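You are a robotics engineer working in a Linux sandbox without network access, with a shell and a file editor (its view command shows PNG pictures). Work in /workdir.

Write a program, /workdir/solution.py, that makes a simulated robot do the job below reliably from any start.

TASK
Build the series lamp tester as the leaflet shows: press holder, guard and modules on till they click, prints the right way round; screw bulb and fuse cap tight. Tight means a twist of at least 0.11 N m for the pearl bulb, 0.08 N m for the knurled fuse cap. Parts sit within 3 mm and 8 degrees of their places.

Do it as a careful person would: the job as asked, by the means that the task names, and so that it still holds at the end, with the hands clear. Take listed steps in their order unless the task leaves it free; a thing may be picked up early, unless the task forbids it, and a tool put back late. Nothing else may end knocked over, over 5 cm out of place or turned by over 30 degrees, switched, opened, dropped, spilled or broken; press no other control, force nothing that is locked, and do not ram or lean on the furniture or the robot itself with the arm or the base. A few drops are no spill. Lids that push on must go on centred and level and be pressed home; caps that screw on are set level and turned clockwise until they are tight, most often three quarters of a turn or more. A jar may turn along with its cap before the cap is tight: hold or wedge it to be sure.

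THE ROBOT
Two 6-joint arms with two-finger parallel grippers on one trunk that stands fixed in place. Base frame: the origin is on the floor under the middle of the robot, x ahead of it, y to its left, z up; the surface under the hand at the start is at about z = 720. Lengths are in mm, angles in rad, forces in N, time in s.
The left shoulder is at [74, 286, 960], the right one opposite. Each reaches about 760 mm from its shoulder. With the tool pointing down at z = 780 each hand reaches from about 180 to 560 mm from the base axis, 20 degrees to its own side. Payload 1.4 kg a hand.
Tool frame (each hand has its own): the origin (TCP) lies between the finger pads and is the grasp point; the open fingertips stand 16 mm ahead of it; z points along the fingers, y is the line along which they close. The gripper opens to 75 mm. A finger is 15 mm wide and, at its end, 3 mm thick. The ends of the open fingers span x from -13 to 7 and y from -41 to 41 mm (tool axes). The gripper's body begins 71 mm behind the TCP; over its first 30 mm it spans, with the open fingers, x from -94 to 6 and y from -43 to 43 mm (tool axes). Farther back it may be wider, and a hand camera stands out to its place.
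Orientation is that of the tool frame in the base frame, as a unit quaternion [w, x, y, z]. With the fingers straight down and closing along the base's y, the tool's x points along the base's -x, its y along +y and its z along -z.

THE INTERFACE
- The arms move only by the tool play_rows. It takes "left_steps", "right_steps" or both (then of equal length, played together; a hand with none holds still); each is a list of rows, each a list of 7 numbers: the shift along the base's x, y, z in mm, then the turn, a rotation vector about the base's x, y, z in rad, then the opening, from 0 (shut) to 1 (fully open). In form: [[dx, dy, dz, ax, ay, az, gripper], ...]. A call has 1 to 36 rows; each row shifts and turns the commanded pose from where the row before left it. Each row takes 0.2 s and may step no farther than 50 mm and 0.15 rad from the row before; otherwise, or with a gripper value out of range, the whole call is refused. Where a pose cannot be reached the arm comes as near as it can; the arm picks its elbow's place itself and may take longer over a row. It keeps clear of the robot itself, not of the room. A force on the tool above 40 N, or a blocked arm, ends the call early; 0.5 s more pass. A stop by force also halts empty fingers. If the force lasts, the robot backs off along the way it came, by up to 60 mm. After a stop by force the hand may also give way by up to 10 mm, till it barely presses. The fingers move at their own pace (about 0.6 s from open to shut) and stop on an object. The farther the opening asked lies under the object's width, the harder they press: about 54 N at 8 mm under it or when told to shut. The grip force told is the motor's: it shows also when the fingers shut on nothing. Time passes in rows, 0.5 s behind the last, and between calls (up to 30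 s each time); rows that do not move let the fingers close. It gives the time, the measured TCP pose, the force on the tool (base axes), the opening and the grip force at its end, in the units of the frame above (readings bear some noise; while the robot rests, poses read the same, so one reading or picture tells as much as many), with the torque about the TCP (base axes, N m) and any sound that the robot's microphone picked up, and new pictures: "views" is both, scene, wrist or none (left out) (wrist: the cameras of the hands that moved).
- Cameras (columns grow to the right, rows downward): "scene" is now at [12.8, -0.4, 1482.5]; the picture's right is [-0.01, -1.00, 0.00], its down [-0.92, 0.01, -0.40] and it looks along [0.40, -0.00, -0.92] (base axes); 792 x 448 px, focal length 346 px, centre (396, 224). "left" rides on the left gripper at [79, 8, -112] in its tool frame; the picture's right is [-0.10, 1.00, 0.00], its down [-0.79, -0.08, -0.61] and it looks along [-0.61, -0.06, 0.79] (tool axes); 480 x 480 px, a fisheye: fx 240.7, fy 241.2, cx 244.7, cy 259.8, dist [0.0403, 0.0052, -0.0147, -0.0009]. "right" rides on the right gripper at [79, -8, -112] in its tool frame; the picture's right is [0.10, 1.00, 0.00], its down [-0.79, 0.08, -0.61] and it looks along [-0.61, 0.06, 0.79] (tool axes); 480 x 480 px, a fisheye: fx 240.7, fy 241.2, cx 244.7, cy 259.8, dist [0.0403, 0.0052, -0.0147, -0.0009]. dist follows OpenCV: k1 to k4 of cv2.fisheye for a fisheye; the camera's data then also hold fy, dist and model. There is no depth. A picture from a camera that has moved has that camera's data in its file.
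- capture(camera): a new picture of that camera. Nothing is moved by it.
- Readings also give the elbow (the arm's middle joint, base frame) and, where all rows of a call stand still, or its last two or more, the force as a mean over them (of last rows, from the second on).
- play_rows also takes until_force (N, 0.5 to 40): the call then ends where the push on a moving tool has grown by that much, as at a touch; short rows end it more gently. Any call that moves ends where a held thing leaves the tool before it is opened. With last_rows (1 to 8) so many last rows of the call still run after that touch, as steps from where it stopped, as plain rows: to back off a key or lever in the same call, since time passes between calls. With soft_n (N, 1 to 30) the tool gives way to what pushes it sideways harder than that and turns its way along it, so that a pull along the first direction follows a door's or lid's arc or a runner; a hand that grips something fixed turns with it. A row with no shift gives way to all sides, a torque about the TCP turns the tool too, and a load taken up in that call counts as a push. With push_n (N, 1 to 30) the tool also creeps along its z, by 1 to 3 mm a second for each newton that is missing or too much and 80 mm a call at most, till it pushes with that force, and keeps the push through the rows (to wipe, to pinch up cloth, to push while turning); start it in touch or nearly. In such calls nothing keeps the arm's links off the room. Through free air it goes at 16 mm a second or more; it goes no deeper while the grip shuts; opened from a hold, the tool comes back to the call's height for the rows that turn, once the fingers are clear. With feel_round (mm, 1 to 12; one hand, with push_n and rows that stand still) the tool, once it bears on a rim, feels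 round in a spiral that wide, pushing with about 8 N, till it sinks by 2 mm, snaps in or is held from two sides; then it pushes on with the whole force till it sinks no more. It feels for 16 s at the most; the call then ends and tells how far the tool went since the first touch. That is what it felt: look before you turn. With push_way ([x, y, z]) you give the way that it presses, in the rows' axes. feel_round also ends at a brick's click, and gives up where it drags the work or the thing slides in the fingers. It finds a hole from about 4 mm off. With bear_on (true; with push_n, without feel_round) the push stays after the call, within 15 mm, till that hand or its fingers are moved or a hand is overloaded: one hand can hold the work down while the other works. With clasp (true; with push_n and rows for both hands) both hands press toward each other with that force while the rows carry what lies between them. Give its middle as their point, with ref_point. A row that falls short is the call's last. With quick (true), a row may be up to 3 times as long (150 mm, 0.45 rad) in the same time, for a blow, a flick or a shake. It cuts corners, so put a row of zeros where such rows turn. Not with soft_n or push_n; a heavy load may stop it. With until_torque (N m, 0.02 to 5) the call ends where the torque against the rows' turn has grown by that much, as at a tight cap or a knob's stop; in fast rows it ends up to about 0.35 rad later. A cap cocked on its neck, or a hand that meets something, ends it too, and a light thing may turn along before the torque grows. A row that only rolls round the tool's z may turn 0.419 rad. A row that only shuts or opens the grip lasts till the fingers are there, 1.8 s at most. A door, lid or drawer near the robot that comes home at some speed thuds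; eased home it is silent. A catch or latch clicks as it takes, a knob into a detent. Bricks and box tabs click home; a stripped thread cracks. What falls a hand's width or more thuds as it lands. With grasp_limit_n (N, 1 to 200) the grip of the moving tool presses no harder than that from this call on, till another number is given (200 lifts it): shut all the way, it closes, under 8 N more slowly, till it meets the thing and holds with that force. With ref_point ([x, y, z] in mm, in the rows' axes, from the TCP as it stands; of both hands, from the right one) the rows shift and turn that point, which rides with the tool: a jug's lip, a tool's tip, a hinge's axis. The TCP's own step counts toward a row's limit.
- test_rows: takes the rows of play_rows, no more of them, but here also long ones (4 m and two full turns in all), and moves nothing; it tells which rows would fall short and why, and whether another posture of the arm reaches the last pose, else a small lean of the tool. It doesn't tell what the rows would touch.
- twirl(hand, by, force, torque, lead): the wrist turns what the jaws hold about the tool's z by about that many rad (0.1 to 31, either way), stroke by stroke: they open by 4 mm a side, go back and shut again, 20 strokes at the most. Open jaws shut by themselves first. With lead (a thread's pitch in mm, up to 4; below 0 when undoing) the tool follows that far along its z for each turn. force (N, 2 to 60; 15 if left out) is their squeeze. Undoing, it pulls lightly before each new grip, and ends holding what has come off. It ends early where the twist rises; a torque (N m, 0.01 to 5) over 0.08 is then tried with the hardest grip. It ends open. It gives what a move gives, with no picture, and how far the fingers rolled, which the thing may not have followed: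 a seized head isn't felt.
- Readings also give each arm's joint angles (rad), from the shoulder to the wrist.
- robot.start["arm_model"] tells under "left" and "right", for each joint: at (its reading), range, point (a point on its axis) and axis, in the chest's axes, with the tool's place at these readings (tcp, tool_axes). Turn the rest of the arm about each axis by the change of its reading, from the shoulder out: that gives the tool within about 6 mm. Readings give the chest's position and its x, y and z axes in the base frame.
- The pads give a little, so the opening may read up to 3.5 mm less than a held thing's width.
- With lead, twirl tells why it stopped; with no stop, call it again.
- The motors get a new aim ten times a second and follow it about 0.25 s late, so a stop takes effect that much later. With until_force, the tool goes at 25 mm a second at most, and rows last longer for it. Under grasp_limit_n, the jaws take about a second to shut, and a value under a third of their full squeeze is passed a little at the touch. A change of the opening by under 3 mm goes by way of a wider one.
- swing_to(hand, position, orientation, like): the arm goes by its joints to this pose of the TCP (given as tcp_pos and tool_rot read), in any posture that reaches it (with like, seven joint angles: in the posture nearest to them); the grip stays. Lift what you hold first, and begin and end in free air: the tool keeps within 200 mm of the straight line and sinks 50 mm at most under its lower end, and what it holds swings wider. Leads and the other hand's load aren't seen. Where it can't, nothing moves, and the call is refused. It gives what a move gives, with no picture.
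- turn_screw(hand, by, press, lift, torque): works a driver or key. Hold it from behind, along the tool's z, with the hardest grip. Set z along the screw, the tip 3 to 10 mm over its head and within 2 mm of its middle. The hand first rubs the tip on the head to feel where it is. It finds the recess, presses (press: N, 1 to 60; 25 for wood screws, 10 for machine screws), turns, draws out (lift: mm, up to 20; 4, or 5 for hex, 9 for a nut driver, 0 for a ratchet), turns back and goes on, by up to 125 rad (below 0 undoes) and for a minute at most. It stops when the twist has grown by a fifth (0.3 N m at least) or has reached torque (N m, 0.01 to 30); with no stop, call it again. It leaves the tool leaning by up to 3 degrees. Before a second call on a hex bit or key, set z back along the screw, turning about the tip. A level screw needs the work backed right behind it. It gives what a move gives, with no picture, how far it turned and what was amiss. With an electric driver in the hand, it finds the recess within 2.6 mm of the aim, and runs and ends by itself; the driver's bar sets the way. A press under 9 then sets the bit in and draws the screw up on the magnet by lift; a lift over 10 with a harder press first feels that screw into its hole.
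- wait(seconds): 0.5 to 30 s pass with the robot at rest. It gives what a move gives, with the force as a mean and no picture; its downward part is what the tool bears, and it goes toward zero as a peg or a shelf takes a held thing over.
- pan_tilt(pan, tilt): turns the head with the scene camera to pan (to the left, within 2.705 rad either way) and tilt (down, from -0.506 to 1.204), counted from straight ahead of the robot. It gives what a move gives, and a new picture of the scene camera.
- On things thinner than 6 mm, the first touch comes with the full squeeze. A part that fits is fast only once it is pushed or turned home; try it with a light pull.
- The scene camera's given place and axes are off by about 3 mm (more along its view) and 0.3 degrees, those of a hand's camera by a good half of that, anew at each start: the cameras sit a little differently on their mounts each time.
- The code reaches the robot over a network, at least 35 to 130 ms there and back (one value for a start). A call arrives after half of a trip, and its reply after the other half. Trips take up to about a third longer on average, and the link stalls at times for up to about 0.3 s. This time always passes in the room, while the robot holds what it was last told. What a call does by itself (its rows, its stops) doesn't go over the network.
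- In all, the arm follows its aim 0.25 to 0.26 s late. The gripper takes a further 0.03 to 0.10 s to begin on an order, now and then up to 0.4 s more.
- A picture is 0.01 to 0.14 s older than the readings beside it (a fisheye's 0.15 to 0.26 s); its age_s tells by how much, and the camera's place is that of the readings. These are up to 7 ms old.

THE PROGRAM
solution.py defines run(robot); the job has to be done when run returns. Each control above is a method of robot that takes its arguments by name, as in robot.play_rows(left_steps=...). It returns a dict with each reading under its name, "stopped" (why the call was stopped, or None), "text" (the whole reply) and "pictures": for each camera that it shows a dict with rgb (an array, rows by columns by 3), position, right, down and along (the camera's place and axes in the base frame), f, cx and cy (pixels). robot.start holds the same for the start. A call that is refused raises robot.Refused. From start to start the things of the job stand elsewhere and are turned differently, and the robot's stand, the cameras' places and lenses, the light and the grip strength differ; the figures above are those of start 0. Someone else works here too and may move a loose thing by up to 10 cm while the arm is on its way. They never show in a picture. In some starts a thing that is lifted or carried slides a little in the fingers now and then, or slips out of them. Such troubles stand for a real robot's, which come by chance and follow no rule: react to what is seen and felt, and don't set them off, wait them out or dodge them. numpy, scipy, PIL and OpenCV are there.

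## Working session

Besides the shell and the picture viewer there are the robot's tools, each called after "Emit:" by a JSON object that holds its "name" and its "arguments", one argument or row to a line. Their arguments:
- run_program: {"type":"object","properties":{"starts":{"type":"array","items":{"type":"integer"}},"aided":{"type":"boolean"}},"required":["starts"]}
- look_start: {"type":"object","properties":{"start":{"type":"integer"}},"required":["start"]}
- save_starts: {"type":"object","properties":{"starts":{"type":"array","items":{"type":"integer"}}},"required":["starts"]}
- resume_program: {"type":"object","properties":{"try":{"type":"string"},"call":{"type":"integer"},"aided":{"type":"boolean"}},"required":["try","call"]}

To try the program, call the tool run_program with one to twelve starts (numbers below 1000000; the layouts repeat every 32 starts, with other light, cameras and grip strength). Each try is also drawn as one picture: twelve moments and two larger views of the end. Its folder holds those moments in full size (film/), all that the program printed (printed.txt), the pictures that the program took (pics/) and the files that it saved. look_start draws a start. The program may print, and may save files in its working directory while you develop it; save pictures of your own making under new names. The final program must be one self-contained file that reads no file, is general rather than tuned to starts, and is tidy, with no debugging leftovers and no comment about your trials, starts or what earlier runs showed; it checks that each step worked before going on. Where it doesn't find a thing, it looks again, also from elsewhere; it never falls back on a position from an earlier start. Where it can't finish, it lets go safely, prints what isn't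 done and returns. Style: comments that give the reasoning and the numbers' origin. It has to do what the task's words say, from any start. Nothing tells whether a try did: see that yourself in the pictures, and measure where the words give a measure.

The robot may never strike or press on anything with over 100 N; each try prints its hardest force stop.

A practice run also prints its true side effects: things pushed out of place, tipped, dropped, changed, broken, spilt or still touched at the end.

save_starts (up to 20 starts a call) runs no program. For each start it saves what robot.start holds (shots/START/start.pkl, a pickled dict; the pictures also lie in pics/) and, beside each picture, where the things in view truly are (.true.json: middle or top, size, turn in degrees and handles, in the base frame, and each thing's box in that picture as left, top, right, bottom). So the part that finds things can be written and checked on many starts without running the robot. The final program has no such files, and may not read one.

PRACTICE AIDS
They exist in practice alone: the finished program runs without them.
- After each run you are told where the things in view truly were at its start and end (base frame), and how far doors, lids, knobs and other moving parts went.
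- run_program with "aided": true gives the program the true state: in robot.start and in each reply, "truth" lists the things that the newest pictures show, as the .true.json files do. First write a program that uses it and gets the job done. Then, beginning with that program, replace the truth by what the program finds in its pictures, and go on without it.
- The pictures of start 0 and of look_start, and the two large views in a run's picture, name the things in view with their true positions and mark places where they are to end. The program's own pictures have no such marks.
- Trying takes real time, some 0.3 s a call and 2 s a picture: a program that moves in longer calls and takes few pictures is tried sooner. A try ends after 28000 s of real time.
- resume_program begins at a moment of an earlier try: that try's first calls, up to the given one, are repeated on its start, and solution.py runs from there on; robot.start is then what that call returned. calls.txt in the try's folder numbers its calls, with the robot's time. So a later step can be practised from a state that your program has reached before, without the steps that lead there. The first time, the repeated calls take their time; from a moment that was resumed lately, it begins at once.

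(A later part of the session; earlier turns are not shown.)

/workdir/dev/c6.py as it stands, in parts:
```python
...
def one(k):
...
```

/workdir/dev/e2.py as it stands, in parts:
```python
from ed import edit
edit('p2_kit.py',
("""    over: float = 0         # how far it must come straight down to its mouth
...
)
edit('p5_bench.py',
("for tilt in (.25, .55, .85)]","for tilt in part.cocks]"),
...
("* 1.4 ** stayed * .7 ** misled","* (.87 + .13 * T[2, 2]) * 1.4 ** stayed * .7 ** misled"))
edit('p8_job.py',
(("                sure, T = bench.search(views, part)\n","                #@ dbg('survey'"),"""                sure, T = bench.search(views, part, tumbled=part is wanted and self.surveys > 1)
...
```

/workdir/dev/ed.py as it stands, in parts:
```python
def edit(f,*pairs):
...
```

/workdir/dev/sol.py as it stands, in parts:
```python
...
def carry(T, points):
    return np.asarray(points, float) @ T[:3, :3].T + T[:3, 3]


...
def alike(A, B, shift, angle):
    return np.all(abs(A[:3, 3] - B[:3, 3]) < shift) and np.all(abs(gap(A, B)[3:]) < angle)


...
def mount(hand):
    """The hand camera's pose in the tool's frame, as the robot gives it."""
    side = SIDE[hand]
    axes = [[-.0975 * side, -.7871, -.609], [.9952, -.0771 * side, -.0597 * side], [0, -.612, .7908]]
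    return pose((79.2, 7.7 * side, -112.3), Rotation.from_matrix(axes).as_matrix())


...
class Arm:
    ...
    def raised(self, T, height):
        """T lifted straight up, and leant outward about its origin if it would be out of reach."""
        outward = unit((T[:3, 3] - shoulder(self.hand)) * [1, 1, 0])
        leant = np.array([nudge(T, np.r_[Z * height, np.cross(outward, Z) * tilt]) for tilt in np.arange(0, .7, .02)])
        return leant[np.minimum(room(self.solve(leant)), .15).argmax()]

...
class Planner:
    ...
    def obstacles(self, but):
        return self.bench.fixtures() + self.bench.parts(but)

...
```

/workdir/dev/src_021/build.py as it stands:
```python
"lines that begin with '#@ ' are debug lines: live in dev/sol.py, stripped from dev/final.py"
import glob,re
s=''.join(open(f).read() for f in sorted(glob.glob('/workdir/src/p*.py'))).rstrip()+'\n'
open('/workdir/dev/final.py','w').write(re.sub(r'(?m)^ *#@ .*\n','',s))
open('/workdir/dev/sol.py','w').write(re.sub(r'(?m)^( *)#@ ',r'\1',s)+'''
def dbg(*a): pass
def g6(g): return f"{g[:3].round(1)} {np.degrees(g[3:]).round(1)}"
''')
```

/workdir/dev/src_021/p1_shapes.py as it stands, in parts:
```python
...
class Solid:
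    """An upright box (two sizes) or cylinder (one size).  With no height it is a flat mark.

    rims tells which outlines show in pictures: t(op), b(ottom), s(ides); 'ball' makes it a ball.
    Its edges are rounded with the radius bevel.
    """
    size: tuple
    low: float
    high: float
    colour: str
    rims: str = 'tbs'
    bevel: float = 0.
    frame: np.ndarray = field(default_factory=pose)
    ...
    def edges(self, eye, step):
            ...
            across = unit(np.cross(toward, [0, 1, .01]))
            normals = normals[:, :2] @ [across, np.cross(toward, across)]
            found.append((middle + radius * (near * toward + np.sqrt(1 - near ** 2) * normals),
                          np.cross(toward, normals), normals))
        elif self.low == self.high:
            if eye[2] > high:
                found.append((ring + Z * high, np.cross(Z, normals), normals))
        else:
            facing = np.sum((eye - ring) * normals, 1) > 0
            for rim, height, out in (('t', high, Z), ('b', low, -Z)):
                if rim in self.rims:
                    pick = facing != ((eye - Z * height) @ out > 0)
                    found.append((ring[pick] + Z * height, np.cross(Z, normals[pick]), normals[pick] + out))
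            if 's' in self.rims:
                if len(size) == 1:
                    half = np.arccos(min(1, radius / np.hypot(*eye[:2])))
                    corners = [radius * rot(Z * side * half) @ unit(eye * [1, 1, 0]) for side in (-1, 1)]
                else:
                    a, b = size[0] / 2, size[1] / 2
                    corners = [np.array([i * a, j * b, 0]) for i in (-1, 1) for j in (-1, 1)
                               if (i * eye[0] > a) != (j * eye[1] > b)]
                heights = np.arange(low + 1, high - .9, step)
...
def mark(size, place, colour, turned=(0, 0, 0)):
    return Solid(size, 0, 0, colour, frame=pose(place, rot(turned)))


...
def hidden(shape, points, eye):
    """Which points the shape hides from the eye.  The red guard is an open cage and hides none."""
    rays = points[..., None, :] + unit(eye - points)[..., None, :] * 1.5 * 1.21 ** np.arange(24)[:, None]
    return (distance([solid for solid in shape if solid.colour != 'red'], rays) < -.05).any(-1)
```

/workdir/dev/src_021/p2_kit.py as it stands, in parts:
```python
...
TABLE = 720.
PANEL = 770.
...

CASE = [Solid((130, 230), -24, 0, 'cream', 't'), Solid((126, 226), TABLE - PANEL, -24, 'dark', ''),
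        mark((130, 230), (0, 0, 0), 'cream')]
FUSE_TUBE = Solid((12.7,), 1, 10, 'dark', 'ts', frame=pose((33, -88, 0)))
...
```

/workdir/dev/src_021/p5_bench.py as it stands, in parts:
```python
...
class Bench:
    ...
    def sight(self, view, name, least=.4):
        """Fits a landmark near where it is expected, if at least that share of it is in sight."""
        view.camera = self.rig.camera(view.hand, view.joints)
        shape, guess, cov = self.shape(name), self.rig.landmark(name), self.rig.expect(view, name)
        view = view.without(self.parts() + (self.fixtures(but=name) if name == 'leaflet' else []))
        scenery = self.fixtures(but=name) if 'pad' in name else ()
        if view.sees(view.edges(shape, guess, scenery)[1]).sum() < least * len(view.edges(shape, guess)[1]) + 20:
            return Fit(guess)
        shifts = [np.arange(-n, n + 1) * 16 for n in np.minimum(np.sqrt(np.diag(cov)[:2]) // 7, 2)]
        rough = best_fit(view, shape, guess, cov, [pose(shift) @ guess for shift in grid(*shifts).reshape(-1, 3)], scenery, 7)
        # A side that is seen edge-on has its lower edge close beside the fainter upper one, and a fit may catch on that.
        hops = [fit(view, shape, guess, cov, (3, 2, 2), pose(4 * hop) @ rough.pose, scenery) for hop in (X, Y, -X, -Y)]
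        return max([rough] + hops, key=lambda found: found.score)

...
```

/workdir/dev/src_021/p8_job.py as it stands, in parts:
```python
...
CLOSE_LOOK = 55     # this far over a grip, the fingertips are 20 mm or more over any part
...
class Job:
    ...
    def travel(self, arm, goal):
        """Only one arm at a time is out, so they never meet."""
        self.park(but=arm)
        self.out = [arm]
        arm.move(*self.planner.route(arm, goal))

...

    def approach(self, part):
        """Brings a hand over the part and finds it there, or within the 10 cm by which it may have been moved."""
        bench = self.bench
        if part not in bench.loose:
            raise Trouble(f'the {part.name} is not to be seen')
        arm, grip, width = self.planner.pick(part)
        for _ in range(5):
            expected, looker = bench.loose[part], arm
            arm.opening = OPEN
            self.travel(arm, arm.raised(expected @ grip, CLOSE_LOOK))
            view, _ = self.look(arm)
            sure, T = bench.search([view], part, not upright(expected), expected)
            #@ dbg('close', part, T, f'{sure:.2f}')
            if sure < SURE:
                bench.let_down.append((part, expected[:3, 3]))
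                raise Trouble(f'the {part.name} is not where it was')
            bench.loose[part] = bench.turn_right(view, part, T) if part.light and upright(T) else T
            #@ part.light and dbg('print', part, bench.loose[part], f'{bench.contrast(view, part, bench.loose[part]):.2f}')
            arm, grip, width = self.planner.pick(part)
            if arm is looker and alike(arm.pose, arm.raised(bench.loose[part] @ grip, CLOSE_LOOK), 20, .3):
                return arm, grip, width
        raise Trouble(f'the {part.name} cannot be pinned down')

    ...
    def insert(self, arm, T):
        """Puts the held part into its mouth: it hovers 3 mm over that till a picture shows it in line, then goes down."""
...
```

```bash
cd /workdir; export OPENBLAS_NUM_THREADS=1; cat > /tmp/e3.py <<'EOF'
import sys; sys.path.insert(0,'dev')
from ed import edit
edit('p1_shapes.py',
 ("""    rims tells which outlines show in pictures: t(op), b(ottom), s(ides); 'ball' makes it a ball.
    Its edges are rounded with the radius bevel.""","""    rims tells which outlines show in pictures: t(op), b(ottom), s(ides), and the c(reases) between
    its top and its near sides; 'ball' makes it a ball.  Its edges are rounded with the radius bevel."""),
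 ("""            facing = np.sum((eye - ring) * normals, 1) > 0
""","""            ahead = np.sum((eye - ring) * normals, 1)       # how far the eye is in front of each side
"""),
 ("""                    pick = facing != ((eye - Z * height) @ out > 0)
                    found.append((ring[pick] + Z * height, np.cross(Z, normals[pick]), normals[pick] + out))
""","""                    pick = (ahead > 0) != ((eye - Z * height) @ out > 0)
                    found.append((ring[pick] + Z * height, np.cross(Z, normals[pick]), normals[pick] + out))
            if 'c' in self.rims:        # on a side under 3.5 pixels high, the two edges run into each other
                pick = ahead * (high - low) / np.sum((eye - ring) ** 2, 1) > 3.5 / 240
                found.append((ring[pick] + Z * high, np.cross(Z, normals[pick]), normals[pick]))
"""),
)
edit('p2_kit.py',
 ("""CASE = [Solid((130, 230), -24, 0, 'cream', 't'), Solid((126, 226), TABLE - PANEL, -24, 'dark', ''),
        mark((130, 230), (0, 0, 0), 'cream')]""","""CASE = [Solid((130, 230), -24, 0, 'cream', 'tc'), Solid((126, 226), TABLE - PANEL, -24, 'dark', '')]"""),
)
edit('p5_bench.py',
 ("# A side that is seen edge-on has its lower edge close beside the fainter upper one, and a fit may catch on that.",
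  "# A fit may catch on a side's lower edge, which is often sharper than the upper one."),
)
edit('p8_job.py',
 ("""    def approach(self, part):""","""    def vantage(self, arm, part, grip):
        \"\"\"The lowest pose over the grip from which the camera sees the part well over what stands before it.\"\"\"
        T = self.bench.loose[part]
        for height in range(CLOSE_LOOK, 200, 30):
            above = arm.raised(T @ grip, height)
            if not hidden(self.planner.obstacles(part), carry(T, part.middle), (above @ mount(arm.hand))[:3, 3] - 20 * Z):
                break
        return above

    def approach(self, part):"""),
 ("self.travel(arm, arm.raised(expected @ grip, CLOSE_LOOK))","self.travel(arm, self.vantage(arm, part, grip))"),
 ("""                bench.let_down.append((part, expected[:3, 3]))
""","""                bench.let_down.append((part, expected[:3, 3]))
                self.planner.failed.append(arm.pose)
"""),
 ("alike(arm.pose, arm.raised(bench.loose[part] @ grip, CLOSE_LOOK), 20, .3):","alike(arm.pose, self.vantage(arm, part, grip), (20, 20, 45), .3):"),
)
EOF
python3 /tmp/e3.py; python3 src/build.py; cd dev; cat c9.py; cat c6.py
```

```text
"finder on the survey sets"
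from u import *
from multiprocessing import Pool
cv2.setNumThreads(1)
def one(run):
    t0=time.process_time(); rig,views,tr=survey(run); b=Bench(); b.rig=rig
    b.find_landmarks(views[:8]); t1=time.process_time()
    D=tpose('case',tr['case'])@inv(b.rig.landmark('case')); out=[]
    for p in sorted(PARTS, key=lambda part: -np.ptp(hull(part.shape), axis=0).prod()):
        sure,T=b.search(views[:8],p)
        if sure>SURE/2: b.loose[p]=T
        e=np.linalg.norm((D@T)[:2,3]-tr[p.name]['centre'][:2]) if T is not None and p.name in tr else -1
        out.append(f'{p.name[-6:]} {sure:.2f}'+(f' BAD{e:.0f}' if not 0<=e<14 else ''))
    print(run[4:],len(b.found),round(t1-t0),round(time.process_time()-t1),*out,sep=' | ',flush=True)
if __name__=='__main__': Pool(2).map(one,sys.argv[1:] or SURVEYS,1)
"planner on the true layouts"
from u import *
import json
class Fake:
    start={}
def layout(k):
    T={}
    for f in glob.glob(f'/workdir/shots/{k}/pics/*.true.json'):
        d=json.load(open(f))
        for t in (d['things'] if isinstance(d,dict) else d): T.setdefault(t['name'],t)
    for r in glob.glob(f'/workdir/runs/01[34]_start{k}'):
        for n,t in truths(load(r.split('/')[-1])).items(): T.setdefault(TN[n],t)
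    return {k:T[n] for k,n in TN.items() if n in T}
def setup(tr):
    b=Bench(); arms=[]
    for h in SIDE:
        a=Arm.__new__(Arm); a.hand=h; a.rig=b.rig; a.part=None; T=tool((300,400*SIDE[h],960)); x,y,z,w=Rotation.from_matrix(T[:3,:3]).as_quat(); a.reading={h+'_tcp_pos':T[:3,3],h+'_tool_rot':[w,x,y,z]}; arms.append(a)
    for n in LANDMARKS:
        if n in tr: b.rig.put(n,tpose(n,tr[n])); b.found.append(n)
    for p in PARTS:
        if p.name in tr: b.loose[p]=tpose(p.name,tr[p.name])
    return b,Planner(b,arms)
tl=lambda T:int(np.degrees(np.arccos(min(1,-T[2,2]))))
def solve(b,pl,p):
    out=''
    for _ in range(5):
        T=b.loose[p]; arm,g,w=pl.pick(p); arm.part=p; arm.held=inv(g); arm.gripped=w; del b.loose[p]
        D,seated=pl.destination(arm,T); arm.part=None
        out+=f'{arm.hand[0].upper()}{tl(T@g)}'+('' if tl(T@g)==tl(D@g) else f'>{tl(D@g)}')
        r=min(room(arm.solve(T@g)),room(arm.solve(up(D@g,p.mouth+p.over+8 if seated else 10)))); out+=f'({r:.2f})'*bool(r<.17)
        if seated: break
        b.loose[p]=D; out+=f'@{D[0,3]:.0f},{D[1,3]:.0f} '
    if p.thread: arm,g,w,an=pl.stroke(p,7); out+=f'/{arm.hand[0].upper()}{tl(g)}x{np.ptp(an):.1f}'
    return out
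def one(k):
    t0=time.time(); tr=layout(k)
    if 'case' not in tr: return f'{k} no case'
    b,pl=setup(tr); out=[]
    for p in PARTS:
        try: out.append(solve(b,pl,p) if p in b.loose else '-')
        except Trouble as e: out.append('FAIL '+str(e))
        b.loose.pop(p,None); b.fitted.append(p)
    return f"{k} {tr['case']['centre'][:2]} "+' | '.join(out)+f' {time.time()-t0:.0f}s'
if __name__=='__main__':
    from multiprocessing import Pool
    for l in Pool(2).imap(one,range(32)): print(l,flush=True)
```

```bash
cd /workdir; ls; cat go.sh; wc -l src/p*.py dev/final.py
```

```text
dev
go.sh
kin.py
lay.py
mont.py
pics
runs
shots
solution.py
src
start0
v
#!/bin/sh
# builds, freezes a copy and points solution.py at it; $1 = extra arguments of trial()
cd /workdir && python3 src/build.py && cp dev/sol.py dev/sol_s.py && cat > solution.py <<EOT
import os, sys; os.environ['OPENBLAS_NUM_THREADS']='1'; sys.path.insert(0,'/workdir/dev')
import sol_s, wrap
def run(robot): wrap.trial(sol_s,robot,$1)
EOT
   143 src/p0_head.py
   130 src/p1_shapes.py
   115 src/p2_kit.py
   258 src/p3_see.py
    95 src/p4_rig.py
   279 src/p5_bench.py
   170 src/p6_arm.py
   180 src/p7_plan.py
   389 src/p8_job.py
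  1745 dev/final.py
  3504 total
```

```bash
cd /workdir; cat src/p0_head.py src/p1_shapes.py src/p2_kit.py
```

```text
"""Builds the series lamp tester with two soft arms and their hand cameras.

The arms' readings are off by millimetres and degrees, while the parts fit with half a
millimetre of play.  So everything is measured in the hands' pictures, by fitting the edges of
simple solids, and a part is always measured against the case in one and the same picture.

Lengths are in mm, angles in rad; a pose is a 4 x 4 matrix in the base frame unless told otherwise.
"""
import copy
import itertools
from contextlib import suppress
from dataclasses import dataclass, field, replace
from functools import cached_property, lru_cache

import cv2
import numpy as np
from scipy import ndimage
from scipy.linalg import block_diag
from scipy.spatial.transform import Rotation


class Trouble(Exception):
    """A step did not go as planned; the job looks again and makes a new plan."""


# ---------------------------------------------------------------------------------- geometry

X, Y, Z = np.eye(3)
DOWN = np.diag([-1., 1, -1])        # the tool straight down, its camera on the robot's side


def rot(vector):
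    return cv2.Rodrigues(np.asarray(vector, float))[0]


def pose(place=(0, 0, 0), axes=np.eye(3)):
    T = np.eye(4)
    T[:3, :3], T[:3, 3] = axes, place
    return T


def turn(vector):
    return pose(axes=rot(vector))


def inv(T):
    return pose(-T[:3, :3].T @ T[:3, 3], T[:3, :3].T)


def carry(T, points):
    return np.asarray(points, float) @ T[:3, :3].T + T[:3, 3]


def up(T, height):
    return pose(Z * height) @ T


def gap(A, B):
    """The shift and the rotation vector that take pose B to pose A."""
    return np.r_[A[:3, 3] - B[:3, 3], Rotation.from_matrix(A[:3, :3] @ B[:3, :3].T).as_rotvec()]


def nudge(T, step):
    """Undoes gap: T shifted, and turned about its own origin."""
    return pose(T[:3, 3] + step[:3], rot(step[3:6]) @ T[:3, :3])


def alike(A, B, shift, angle):
    return np.all(abs(A[:3, 3] - B[:3, 3]) < shift) and np.all(abs(gap(A, B)[3:]) < angle)


def yaw_of(T):
    return np.arctan2(T[1, 0], T[0, 0])


def upright(T):
    return T[2, 2] > .98


def unit(v):
    return v / (np.linalg.norm(v, axis=-1, keepdims=True) + 1e-12)


def tool(place, yaw=0., tilt=0.):
    """A tool pose whose fingers lean away from the robot by tilt."""
    return pose(place, rot(Z * yaw) @ rot(-Y * tilt) @ DOWN)


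# -------------------------------------------------------------------------------- kinematics

# Taken from the robot's arm model.  With all joints at zero the upper arm stands upright, the
# forearm is level and the tool points down.  Each link leads from one joint to the next.
SIDE = {'left': 1, 'right': -1}
JOINT_AXES = np.array([Z, Y, Y, Y, X, Z])
LINKS = np.array([[20, 0, 0], [0, 0, 264], [245, 0, 60], [0, 0, -74], [0, 0, 0], [-44, 0, -166.3]])
JOINT_LOW = np.array([-2.4, -1.5, -1.2, -3.0, -1.45, -1.98])
JOINT_HIGH = np.array([2.4, 2.0, 1.4, -0.07, 1.45, 1.98])


def shoulder(hand):
    return np.array([60., 300 * SIDE[hand], 960])


def chain(hand, joints):
    """The tool's pose, and each joint's place and axis."""
    place, axes, places, turns = shoulder(hand), np.eye(3), [], []
    for axis, link, angle in zip(JOINT_AXES, LINKS, joints):
        places.append(place)
        turns.append(axes @ axis)
        axes = axes @ rot(axis * angle)
        place = place + axes @ link
    return pose(place, axes @ DOWN), np.array(places), np.array(turns)


def forward(hand, joints):
    return chain(hand, joints)[0]


def jacobian(hand, joints):
    T, places, axes = chain(hand, joints)
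    return np.vstack([np.cross(axes, T[:3, 3] - places).T, axes.T])


def inverse(hand, T):
    """The joints (elbow up) for a pose or an array of poses; NaN where it is out of reach."""
    R = T[..., :3, :3] @ DOWN
    wrist = T[..., :3, 3] - R @ LINKS[5] - shoulder(hand)
    swing = np.arctan2(wrist[..., 1], wrist[..., 0])
    cos, sin = np.cos(swing)[..., None], np.sin(swing)[..., None]
    ahead, aside = cos * R[..., 0, :] + sin * R[..., 1, :], cos * R[..., 1, :] - sin * R[..., 0, :]
    pitch = np.arctan2(ahead[..., 2], R[..., 2, 2])
    out = np.hypot(wrist[..., 0], wrist[..., 1]) - LINKS[0, 0] - LINKS[3, 2] * np.sin(pitch)
    rise = wrist[..., 2] - LINKS[3, 2] * np.cos(pitch)
    upper, fore, span = LINKS[1, 2], np.linalg.norm(LINKS[2]), np.hypot(out, rise)
    with np.errstate(invalid='ignore'):
        lift = np.arccos((upper ** 2 + span ** 2 - fore ** 2) / (2 * upper * span))
        drop = np.arccos((fore ** 2 + span ** 2 - upper ** 2) / (2 * fore * span))
    lean = np.pi / 2 - np.arctan2(rise, out) - lift
    elbow = np.arctan2(LINKS[2, 2], LINKS[2, 0]) + lift + drop - np.pi / 2
    return np.stack([swing, lean, elbow, pitch - lean - elbow, np.arcsin(np.clip(-aside[..., 2], -1, 1)),
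                     np.arctan2(aside[..., 0], aside[..., 1])], -1)


# ------------------------------------------------------------------------------------ shapes

@lru_cache(None)
def outline(size, step):
    """Points round a circle (one size) or a rectangle (two), and their outward normals."""
    if len(size) == 1:
        count = max(12, int(np.pi * size[0] / step))
        angle = (np.arange(count) + .5) * 2 * np.pi / count
        normals = np.outer(np.cos(angle), X) + np.outer(np.sin(angle), Y)
        return normals * size[0] / 2, normals
    sides = []
    for out, along, (depth, length) in ((X, Y, size), (-X, Y, size), (Y, X, size[::-1]), (-Y, X, size[::-1])):
        reach = length / 2 - min(2, length / 4)                     # corners are blurred: keep off them
        row = np.outer(np.linspace(-reach, reach, max(2, int(length / step))), along)
        sides.append((row + out * depth / 2, 0 * row + out))
    return np.concatenate(sides, 1)


@dataclass
class Solid:
    """An upright box (two sizes) or cylinder (one size).  With no height it is a flat mark.

    rims tells which outlines show in pictures: t(op), b(ottom), s(ides), and the c(reases) between
    its top and its near sides; 'ball' makes it a ball.  Its edges are rounded with the radius bevel.
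    """
    size: tuple
    low: float
    high: float
    colour: str
    rims: str = 'tbs'
    bevel: float = 0.
    frame: np.ndarray = field(default_factory=pose)

    def hull(self):
        """Points round the solid's top and bottom, whose convex hull it is."""
        ring = outline(self.size, self.size[0] / 6)[0]
        if len(self.size) == 2:
            ring = np.vstack([ring, [(i * self.size[0], j * self.size[1], 0) for i in (-.5, .5) for j in (-.5, .5)]])
        if self.rims == 'ball':
            rings = [ring * np.cos(a) + Z * (self.low + self.size[0] * (1 + np.sin(a)) / 2)
                     for a in np.linspace(-np.pi / 2, np.pi / 2, 9)]
        else:
            rings = [ring + Z * self.low, ring + Z * self.high]
        return carry(self.frame, np.vstack(rings))

    def distance(self, points):
        """About how far outside the solid the points lie; negative inside."""
        local = (points - self.frame[:3, 3]) @ self.frame[:3, :3]
        x, y, z = local[..., 0], local[..., 1], local[..., 2] - (self.low + self.high) / 2
        if self.rims == 'ball':
            return np.sqrt(x * x + y * y + z * z) - self.size[0] / 2
        beyond = [abs(z) - (self.high - self.low) / 2]
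        beyond += [np.hypot(x, y) - self.size[0] / 2] if len(self.size) == 1 else [abs(x) - self.size[0] / 2, abs(y) - self.size[1] / 2]
        if self.bevel:
            return np.sqrt(sum(np.maximum(b + self.bevel, 0) ** 2 for b in beyond)) - self.bevel
        return np.max(beyond, 0)

    def edges(self, eye, step):
        """The silhouette seen from eye: runs of points, each with its tangent and a direction out of the solid."""
        eye = carry(inv(self.frame), eye)
        size = tuple(length - 2 * self.bevel for length in self.size)       # the core that the bevel is wrapped round
        low, high, radius = self.low + self.bevel, self.high - self.bevel, size[0] / 2
        ring, normals = outline(size, step)
        found = []
        if self.rims == 'ball':
            middle = Z * (low + radius)
            toward, near = unit(eye - middle), radius / np.linalg.norm(eye - middle)
            across = unit(np.cross(toward, [0, 1, .01]))
            normals = normals[:, :2] @ [across, np.cross(toward, across)]
            found.append((middle + radius * (near * toward + np.sqrt(1 - near ** 2) * normals),
                          np.cross(toward, normals), normals))
        elif self.low == self.high:
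            if eye[2] > high:
                found.append((ring + Z * high, np.cross(Z, normals), normals))
        else:
            ahead = np.sum((eye - ring) * normals, 1)       # how far the eye is in front of each side
            for rim, height, out in (('t', high, Z), ('b', low, -Z)):
                if rim in self.rims:
                    pick = (ahead > 0) != ((eye - Z * height) @ out > 0)
                    found.append((ring[pick] + Z * height, np.cross(Z, normals[pick]), normals[pick] + out))
            if 'c' in self.rims:        # on a side under 3.5 pixels high, the two edges run into each other
                pick = ahead * (high - low) / np.sum((eye - ring) ** 2, 1) > 3.5 / 240
                found.append((ring[pick] + Z * high, np.cross(Z, normals[pick]), normals[pick]))
            if 's' in self.rims:
                if len(size) == 1:
                    half = np.arccos(min(1, radius / np.hypot(*eye[:2])))
                    corners = [radius * rot(Z * side * half) @ unit(eye * [1, 1, 0]) for side in (-1, 1)]
                else:
                    a, b = size[0] / 2, size[1] / 2
                    corners = [np.array([i * a, j * b, 0]) for i in (-1, 1) for j in (-1, 1)
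                               if (i * eye[0] > a) != (j * eye[1] > b)]
                heights = np.arange(low + 1, high - .9, step)
                found += [(corner + np.outer(heights, Z), Z, unit(corner)) for corner in corners]
        runs = []
        for points, tangents, outward in found:
            across = unit(np.cross(tangents, points - eye))
            across *= np.sign(np.sum(across * outward, -1, keepdims=True))
            run = np.stack(np.broadcast_arrays(points + self.bevel * across, tangents, across), 1) @ self.frame[:3, :3].T
            run[:, 0] += self.frame[:3, 3]
            runs.append(run)
        return runs


def mark(size, place, colour, turned=(0, 0, 0)):
    return Solid(size, 0, 0, colour, frame=pose(place, rot(turned)))


def placed(shape, T):
    """A shape is a list of solids; this one stands at pose T."""
    return [replace(solid, frame=T @ solid.frame) for solid in shape]


def hull(shape):
    return np.vstack([solid.hull() for solid in shape])


def distance(shape, points):
    nearest = np.full(points.shape[:-1], np.inf)
    for solid in shape:
        if solid.high > solid.low:
            nearest = np.minimum(nearest, solid.distance(points))
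    return nearest


def hidden(shape, points, eye):
    """Which points the shape hides from the eye.  The red guard is an open cage and hides none."""
    rays = points[..., None, :] + unit(eye - points)[..., None, :] * 1.5 * 1.21 ** np.arange(24)[:, None]
    return (distance([solid for solid in shape if solid.colour != 'red'], rays) < -.05).any(-1)


# ----------------------------------------------------------------------------------- the kit

# The kit's measures were taken from pictures of it.  A part's origin is the middle of its foot;
# the case's is the middle of its panel.  Both have x pointing away from whoever reads the print.
TABLE = 720.
PANEL = 770.
PAD_TOP = {'left pad': 744., 'right pad': 736.}


@dataclass(eq=False)
class Part:
    name: str
    shape: list
    seat: tuple             # its foot in the case's frame, when it is home
    mouth: float            # how high over the seat its foot stays if it misses the way in
    play: float             # how far off centre the mouth still takes it
    holds: tuple            # for each place to hold it: how low the fingertips may go from above, how high
    #                         from below, and its width there (along its x and y, or the diameter)
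    squeeze: float = 200    # grip force; 200 is all there is
    hole: tuple = ()        # its hole in the panel
    light: tuple = ()       # points of its print that are lighter than those opposite them
    press: tuple = ()       # where fingertips may press it on: the height, and by how much they open less than its width
    thread: tuple = ()      # pitch, turns to the stop, twist to stop at, grip force that slips at about twice that
    sunk: float = 0         # how deep it may stand in a hole of its pad
    over: float = 0         # how far it must come straight down to its mouth
    cocks: tuple = (.25,)   # tilts at which it may come to rest in its mouth
    ends_alike: bool = False

    @property
    def round(self):
        return len(self.shape[0].size) == 1

    @property
    def middle(self):
        return Z * max(solid.high for solid in self.shape) / 2

    @property
    def start(self):
        """How high over its seat its thread takes it."""
        return self.thread[0] * self.thread[1] if self.thread else 0

    @property
    def symmetry(self):
        """The turns about its own axis that make no difference to it."""
        count = 24 if self.round else 1 if self.light else 2
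        return np.array([turn(Z * 2 * np.pi * k / count) for k in range(count)])

    @cached_property
    def rests(self):
        """The poses in which it can lie on a level surface with its middle over the origin; upright first."""
        points, found = hull(self.shape) - self.middle, {(0, 0, 1): pose()}
        tilts = np.radians(np.arange(0, 360, 2))
        for axis in (Y,) if self.round else (Y, X):
            heights = np.array([-carry(turn(axis * tilt), points)[:, 2].min() for tilt in tilts])
            stable = heights == ndimage.minimum_filter(heights, 15, mode='wrap')
            for tilt, height in zip(tilts[stable], heights[stable]):
                if not self.round or tilt <= np.pi / (1 + self.ends_alike):
                    T = pose(Z * height) @ turn(axis * tilt) @ pose(-self.middle)
                    found.setdefault(tuple(T[2, :3].round(1)), T)
        return list(found.values())

    def stances(self, step, tumbled):
        """Its upright rest, or all its rests, at every yaw that makes a difference, step degrees apart."""
        return [turn(Z * np.radians(yaw)) @ rest for rest in self.rests[:None if tumbled else 1]
                for yaw in np.arange(0, 360 / (len(self.symmetry) if abs(rest[2, 2]) > .99 else 1), step)]


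PARTS = [
    Part('voltmeter',
         [Solid((29.1, 43.7), .9, 22, 'dark', 'bs'), Solid((35.7, 49.8), 22, 33.6, 'dark', bevel=.7),
          mark((24, 44.5), (3, 0, 33.5), 'print')],
         seat=(30, -22, -22), mouth=22, play=1.0, holds=((25, 31, (36, 50)),), hole=(31, 45), cocks=(.25, .5),
         light=((12, 12, 33.5), (12.5, 0, 33.5), (12, -12, 33.5)), press=(33, 10)),
    Part('switch',
         [Solid((26.2, 20.5), 1, 22, 'dark', 'bs'), Solid((31.8, 25.7), 21.8, 30.7, 'dark', bevel=.9),
          mark((21.9, 15.9), (-.4, 0, 32.9), 'green', Y * -.104)],
         seat=(-33, 2, -22), mouth=22, play=1.0, holds=((25, 30, (32, 26)),), hole=(28, 22), cocks=(.25, .5),
         light=((-6.8, 3, 32.2), (-6.8, -3, 32.2), (6, 0, 33.6), (7.5, 0, 33.7)), press=(30.7, 6)),
    Part('outlet',
         [Solid((22.4, 43.5), 1, 22, 'dark', 'bs'), Solid((28.8, 49.8), 21.3, 30.2, 'white', bevel=.5),
          mark((6.1, 7), (0, 8.3, 30.3), 'dark'), mark((6.1, 7), (0, -8.3, 30.3), 'dark')],
         seat=(-33, -66, -22), mouth=22, play=1.0, holds=((25, 29, (29, 50)),), hole=(24, 45), cocks=(.25, .5),
         press=(30.2, 10)),
    Part('fuse',
         [Solid((6,), 6.1, 26, 'beige', ''), Solid((6,), 0, 32, 'metal')],
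         seat=(33, -88, -12), mouth=22, play=.8, holds=((24, 30, (6,)),), sunk=13, ends_alike=True),
    Part('fuse cap',
         [Solid((17.2,), 0, 3.4, 'dark', 'bs'), Solid((21.9,), 3.4, 21.8, 'dark', bevel=4.1)],
         seat=(33, -88, 4), mouth=16, play=1.3, holds=((8, 19, (22,)),), thread=(1.6, 3, .13, 28)),
    Part('lamp holder',
         [Solid((33.3,), .85, 18, 'white', 'bs'), Solid((57.7,), 17.4, 23.5, 'white', bevel=.5),
          Solid((49.1,), 23.4, 29.3, 'white', 'ts', .5), Solid((39.7,), 28, 56, 'white', 'ts'),
          mark((27.5,), (0, 0, 56), 'brass')],
         seat=(12, 68, -18), mouth=17, play=1.1, holds=((39, 52, (40,)), (14, 28, (57.6,))), hole=(35,),
         press=(58, 9), cocks=(.25, .45)),
    Part('bulb',
         [Solid((26.1,), 5.6, 24, 'metal', 'bs', 2.3), Solid((10,), 0, 5.6, 'metal', ''),
          Solid((33,), 27, 40, 'white', ''), Solid((44.6,), 29.3, 73.9, 'white', 'ball')],
         seat=(12, 68, 16), mouth=24, play=1.3, holds=((42, 62, (44,)),), squeeze=20, thread=(3.6, 2.5, .17, 14),
         sunk=21, cocks=(.25, .55, .85)),
    Part('guard',
         [Solid((54.6,), 0, 10, 'red', 'bs'), Solid((54.6,), 42, 51, 'red', 'bs'),
          Solid((54.6,), 74.4, 87.9, 'red'), mark((15.9,), (0, 0, 99.6), 'red')],
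         seat=(12, 68, 5), mouth=8, play=1.2, holds=((73, 52, (54,)),), squeeze=35, press=(101, 46), over=78),
]

CASE = [Solid((130, 230), -24, 0, 'cream', 'tc'), Solid((126, 226), TABLE - PANEL, -24, 'dark', '')]
FUSE_TUBE = Solid((12.7,), 1, 10, 'dark', 'ts', frame=pose((33, -88, 0)))
PAD = [Solid((184, 164), -24, 0, 'pink', ''), mark((181, 161), (0, 0, 0), 'pink')]
PAD_HOLE = mark((28,), (-45, -41, 0), 'dark')       # in the left pad; it looks much like the fuse cap
# An A3 card that leans back; its origin is the middle of its lower edge.
LEAFLET = [Solid((297, 420), -120, 0, 'white', '', frame=turn(-Y * 1.1) @ pose(X * 148.5)),
           Solid((297, 420), 0, 0, 'white', '', frame=turn(-Y * 1.1) @ pose(X * 148.5))]
```

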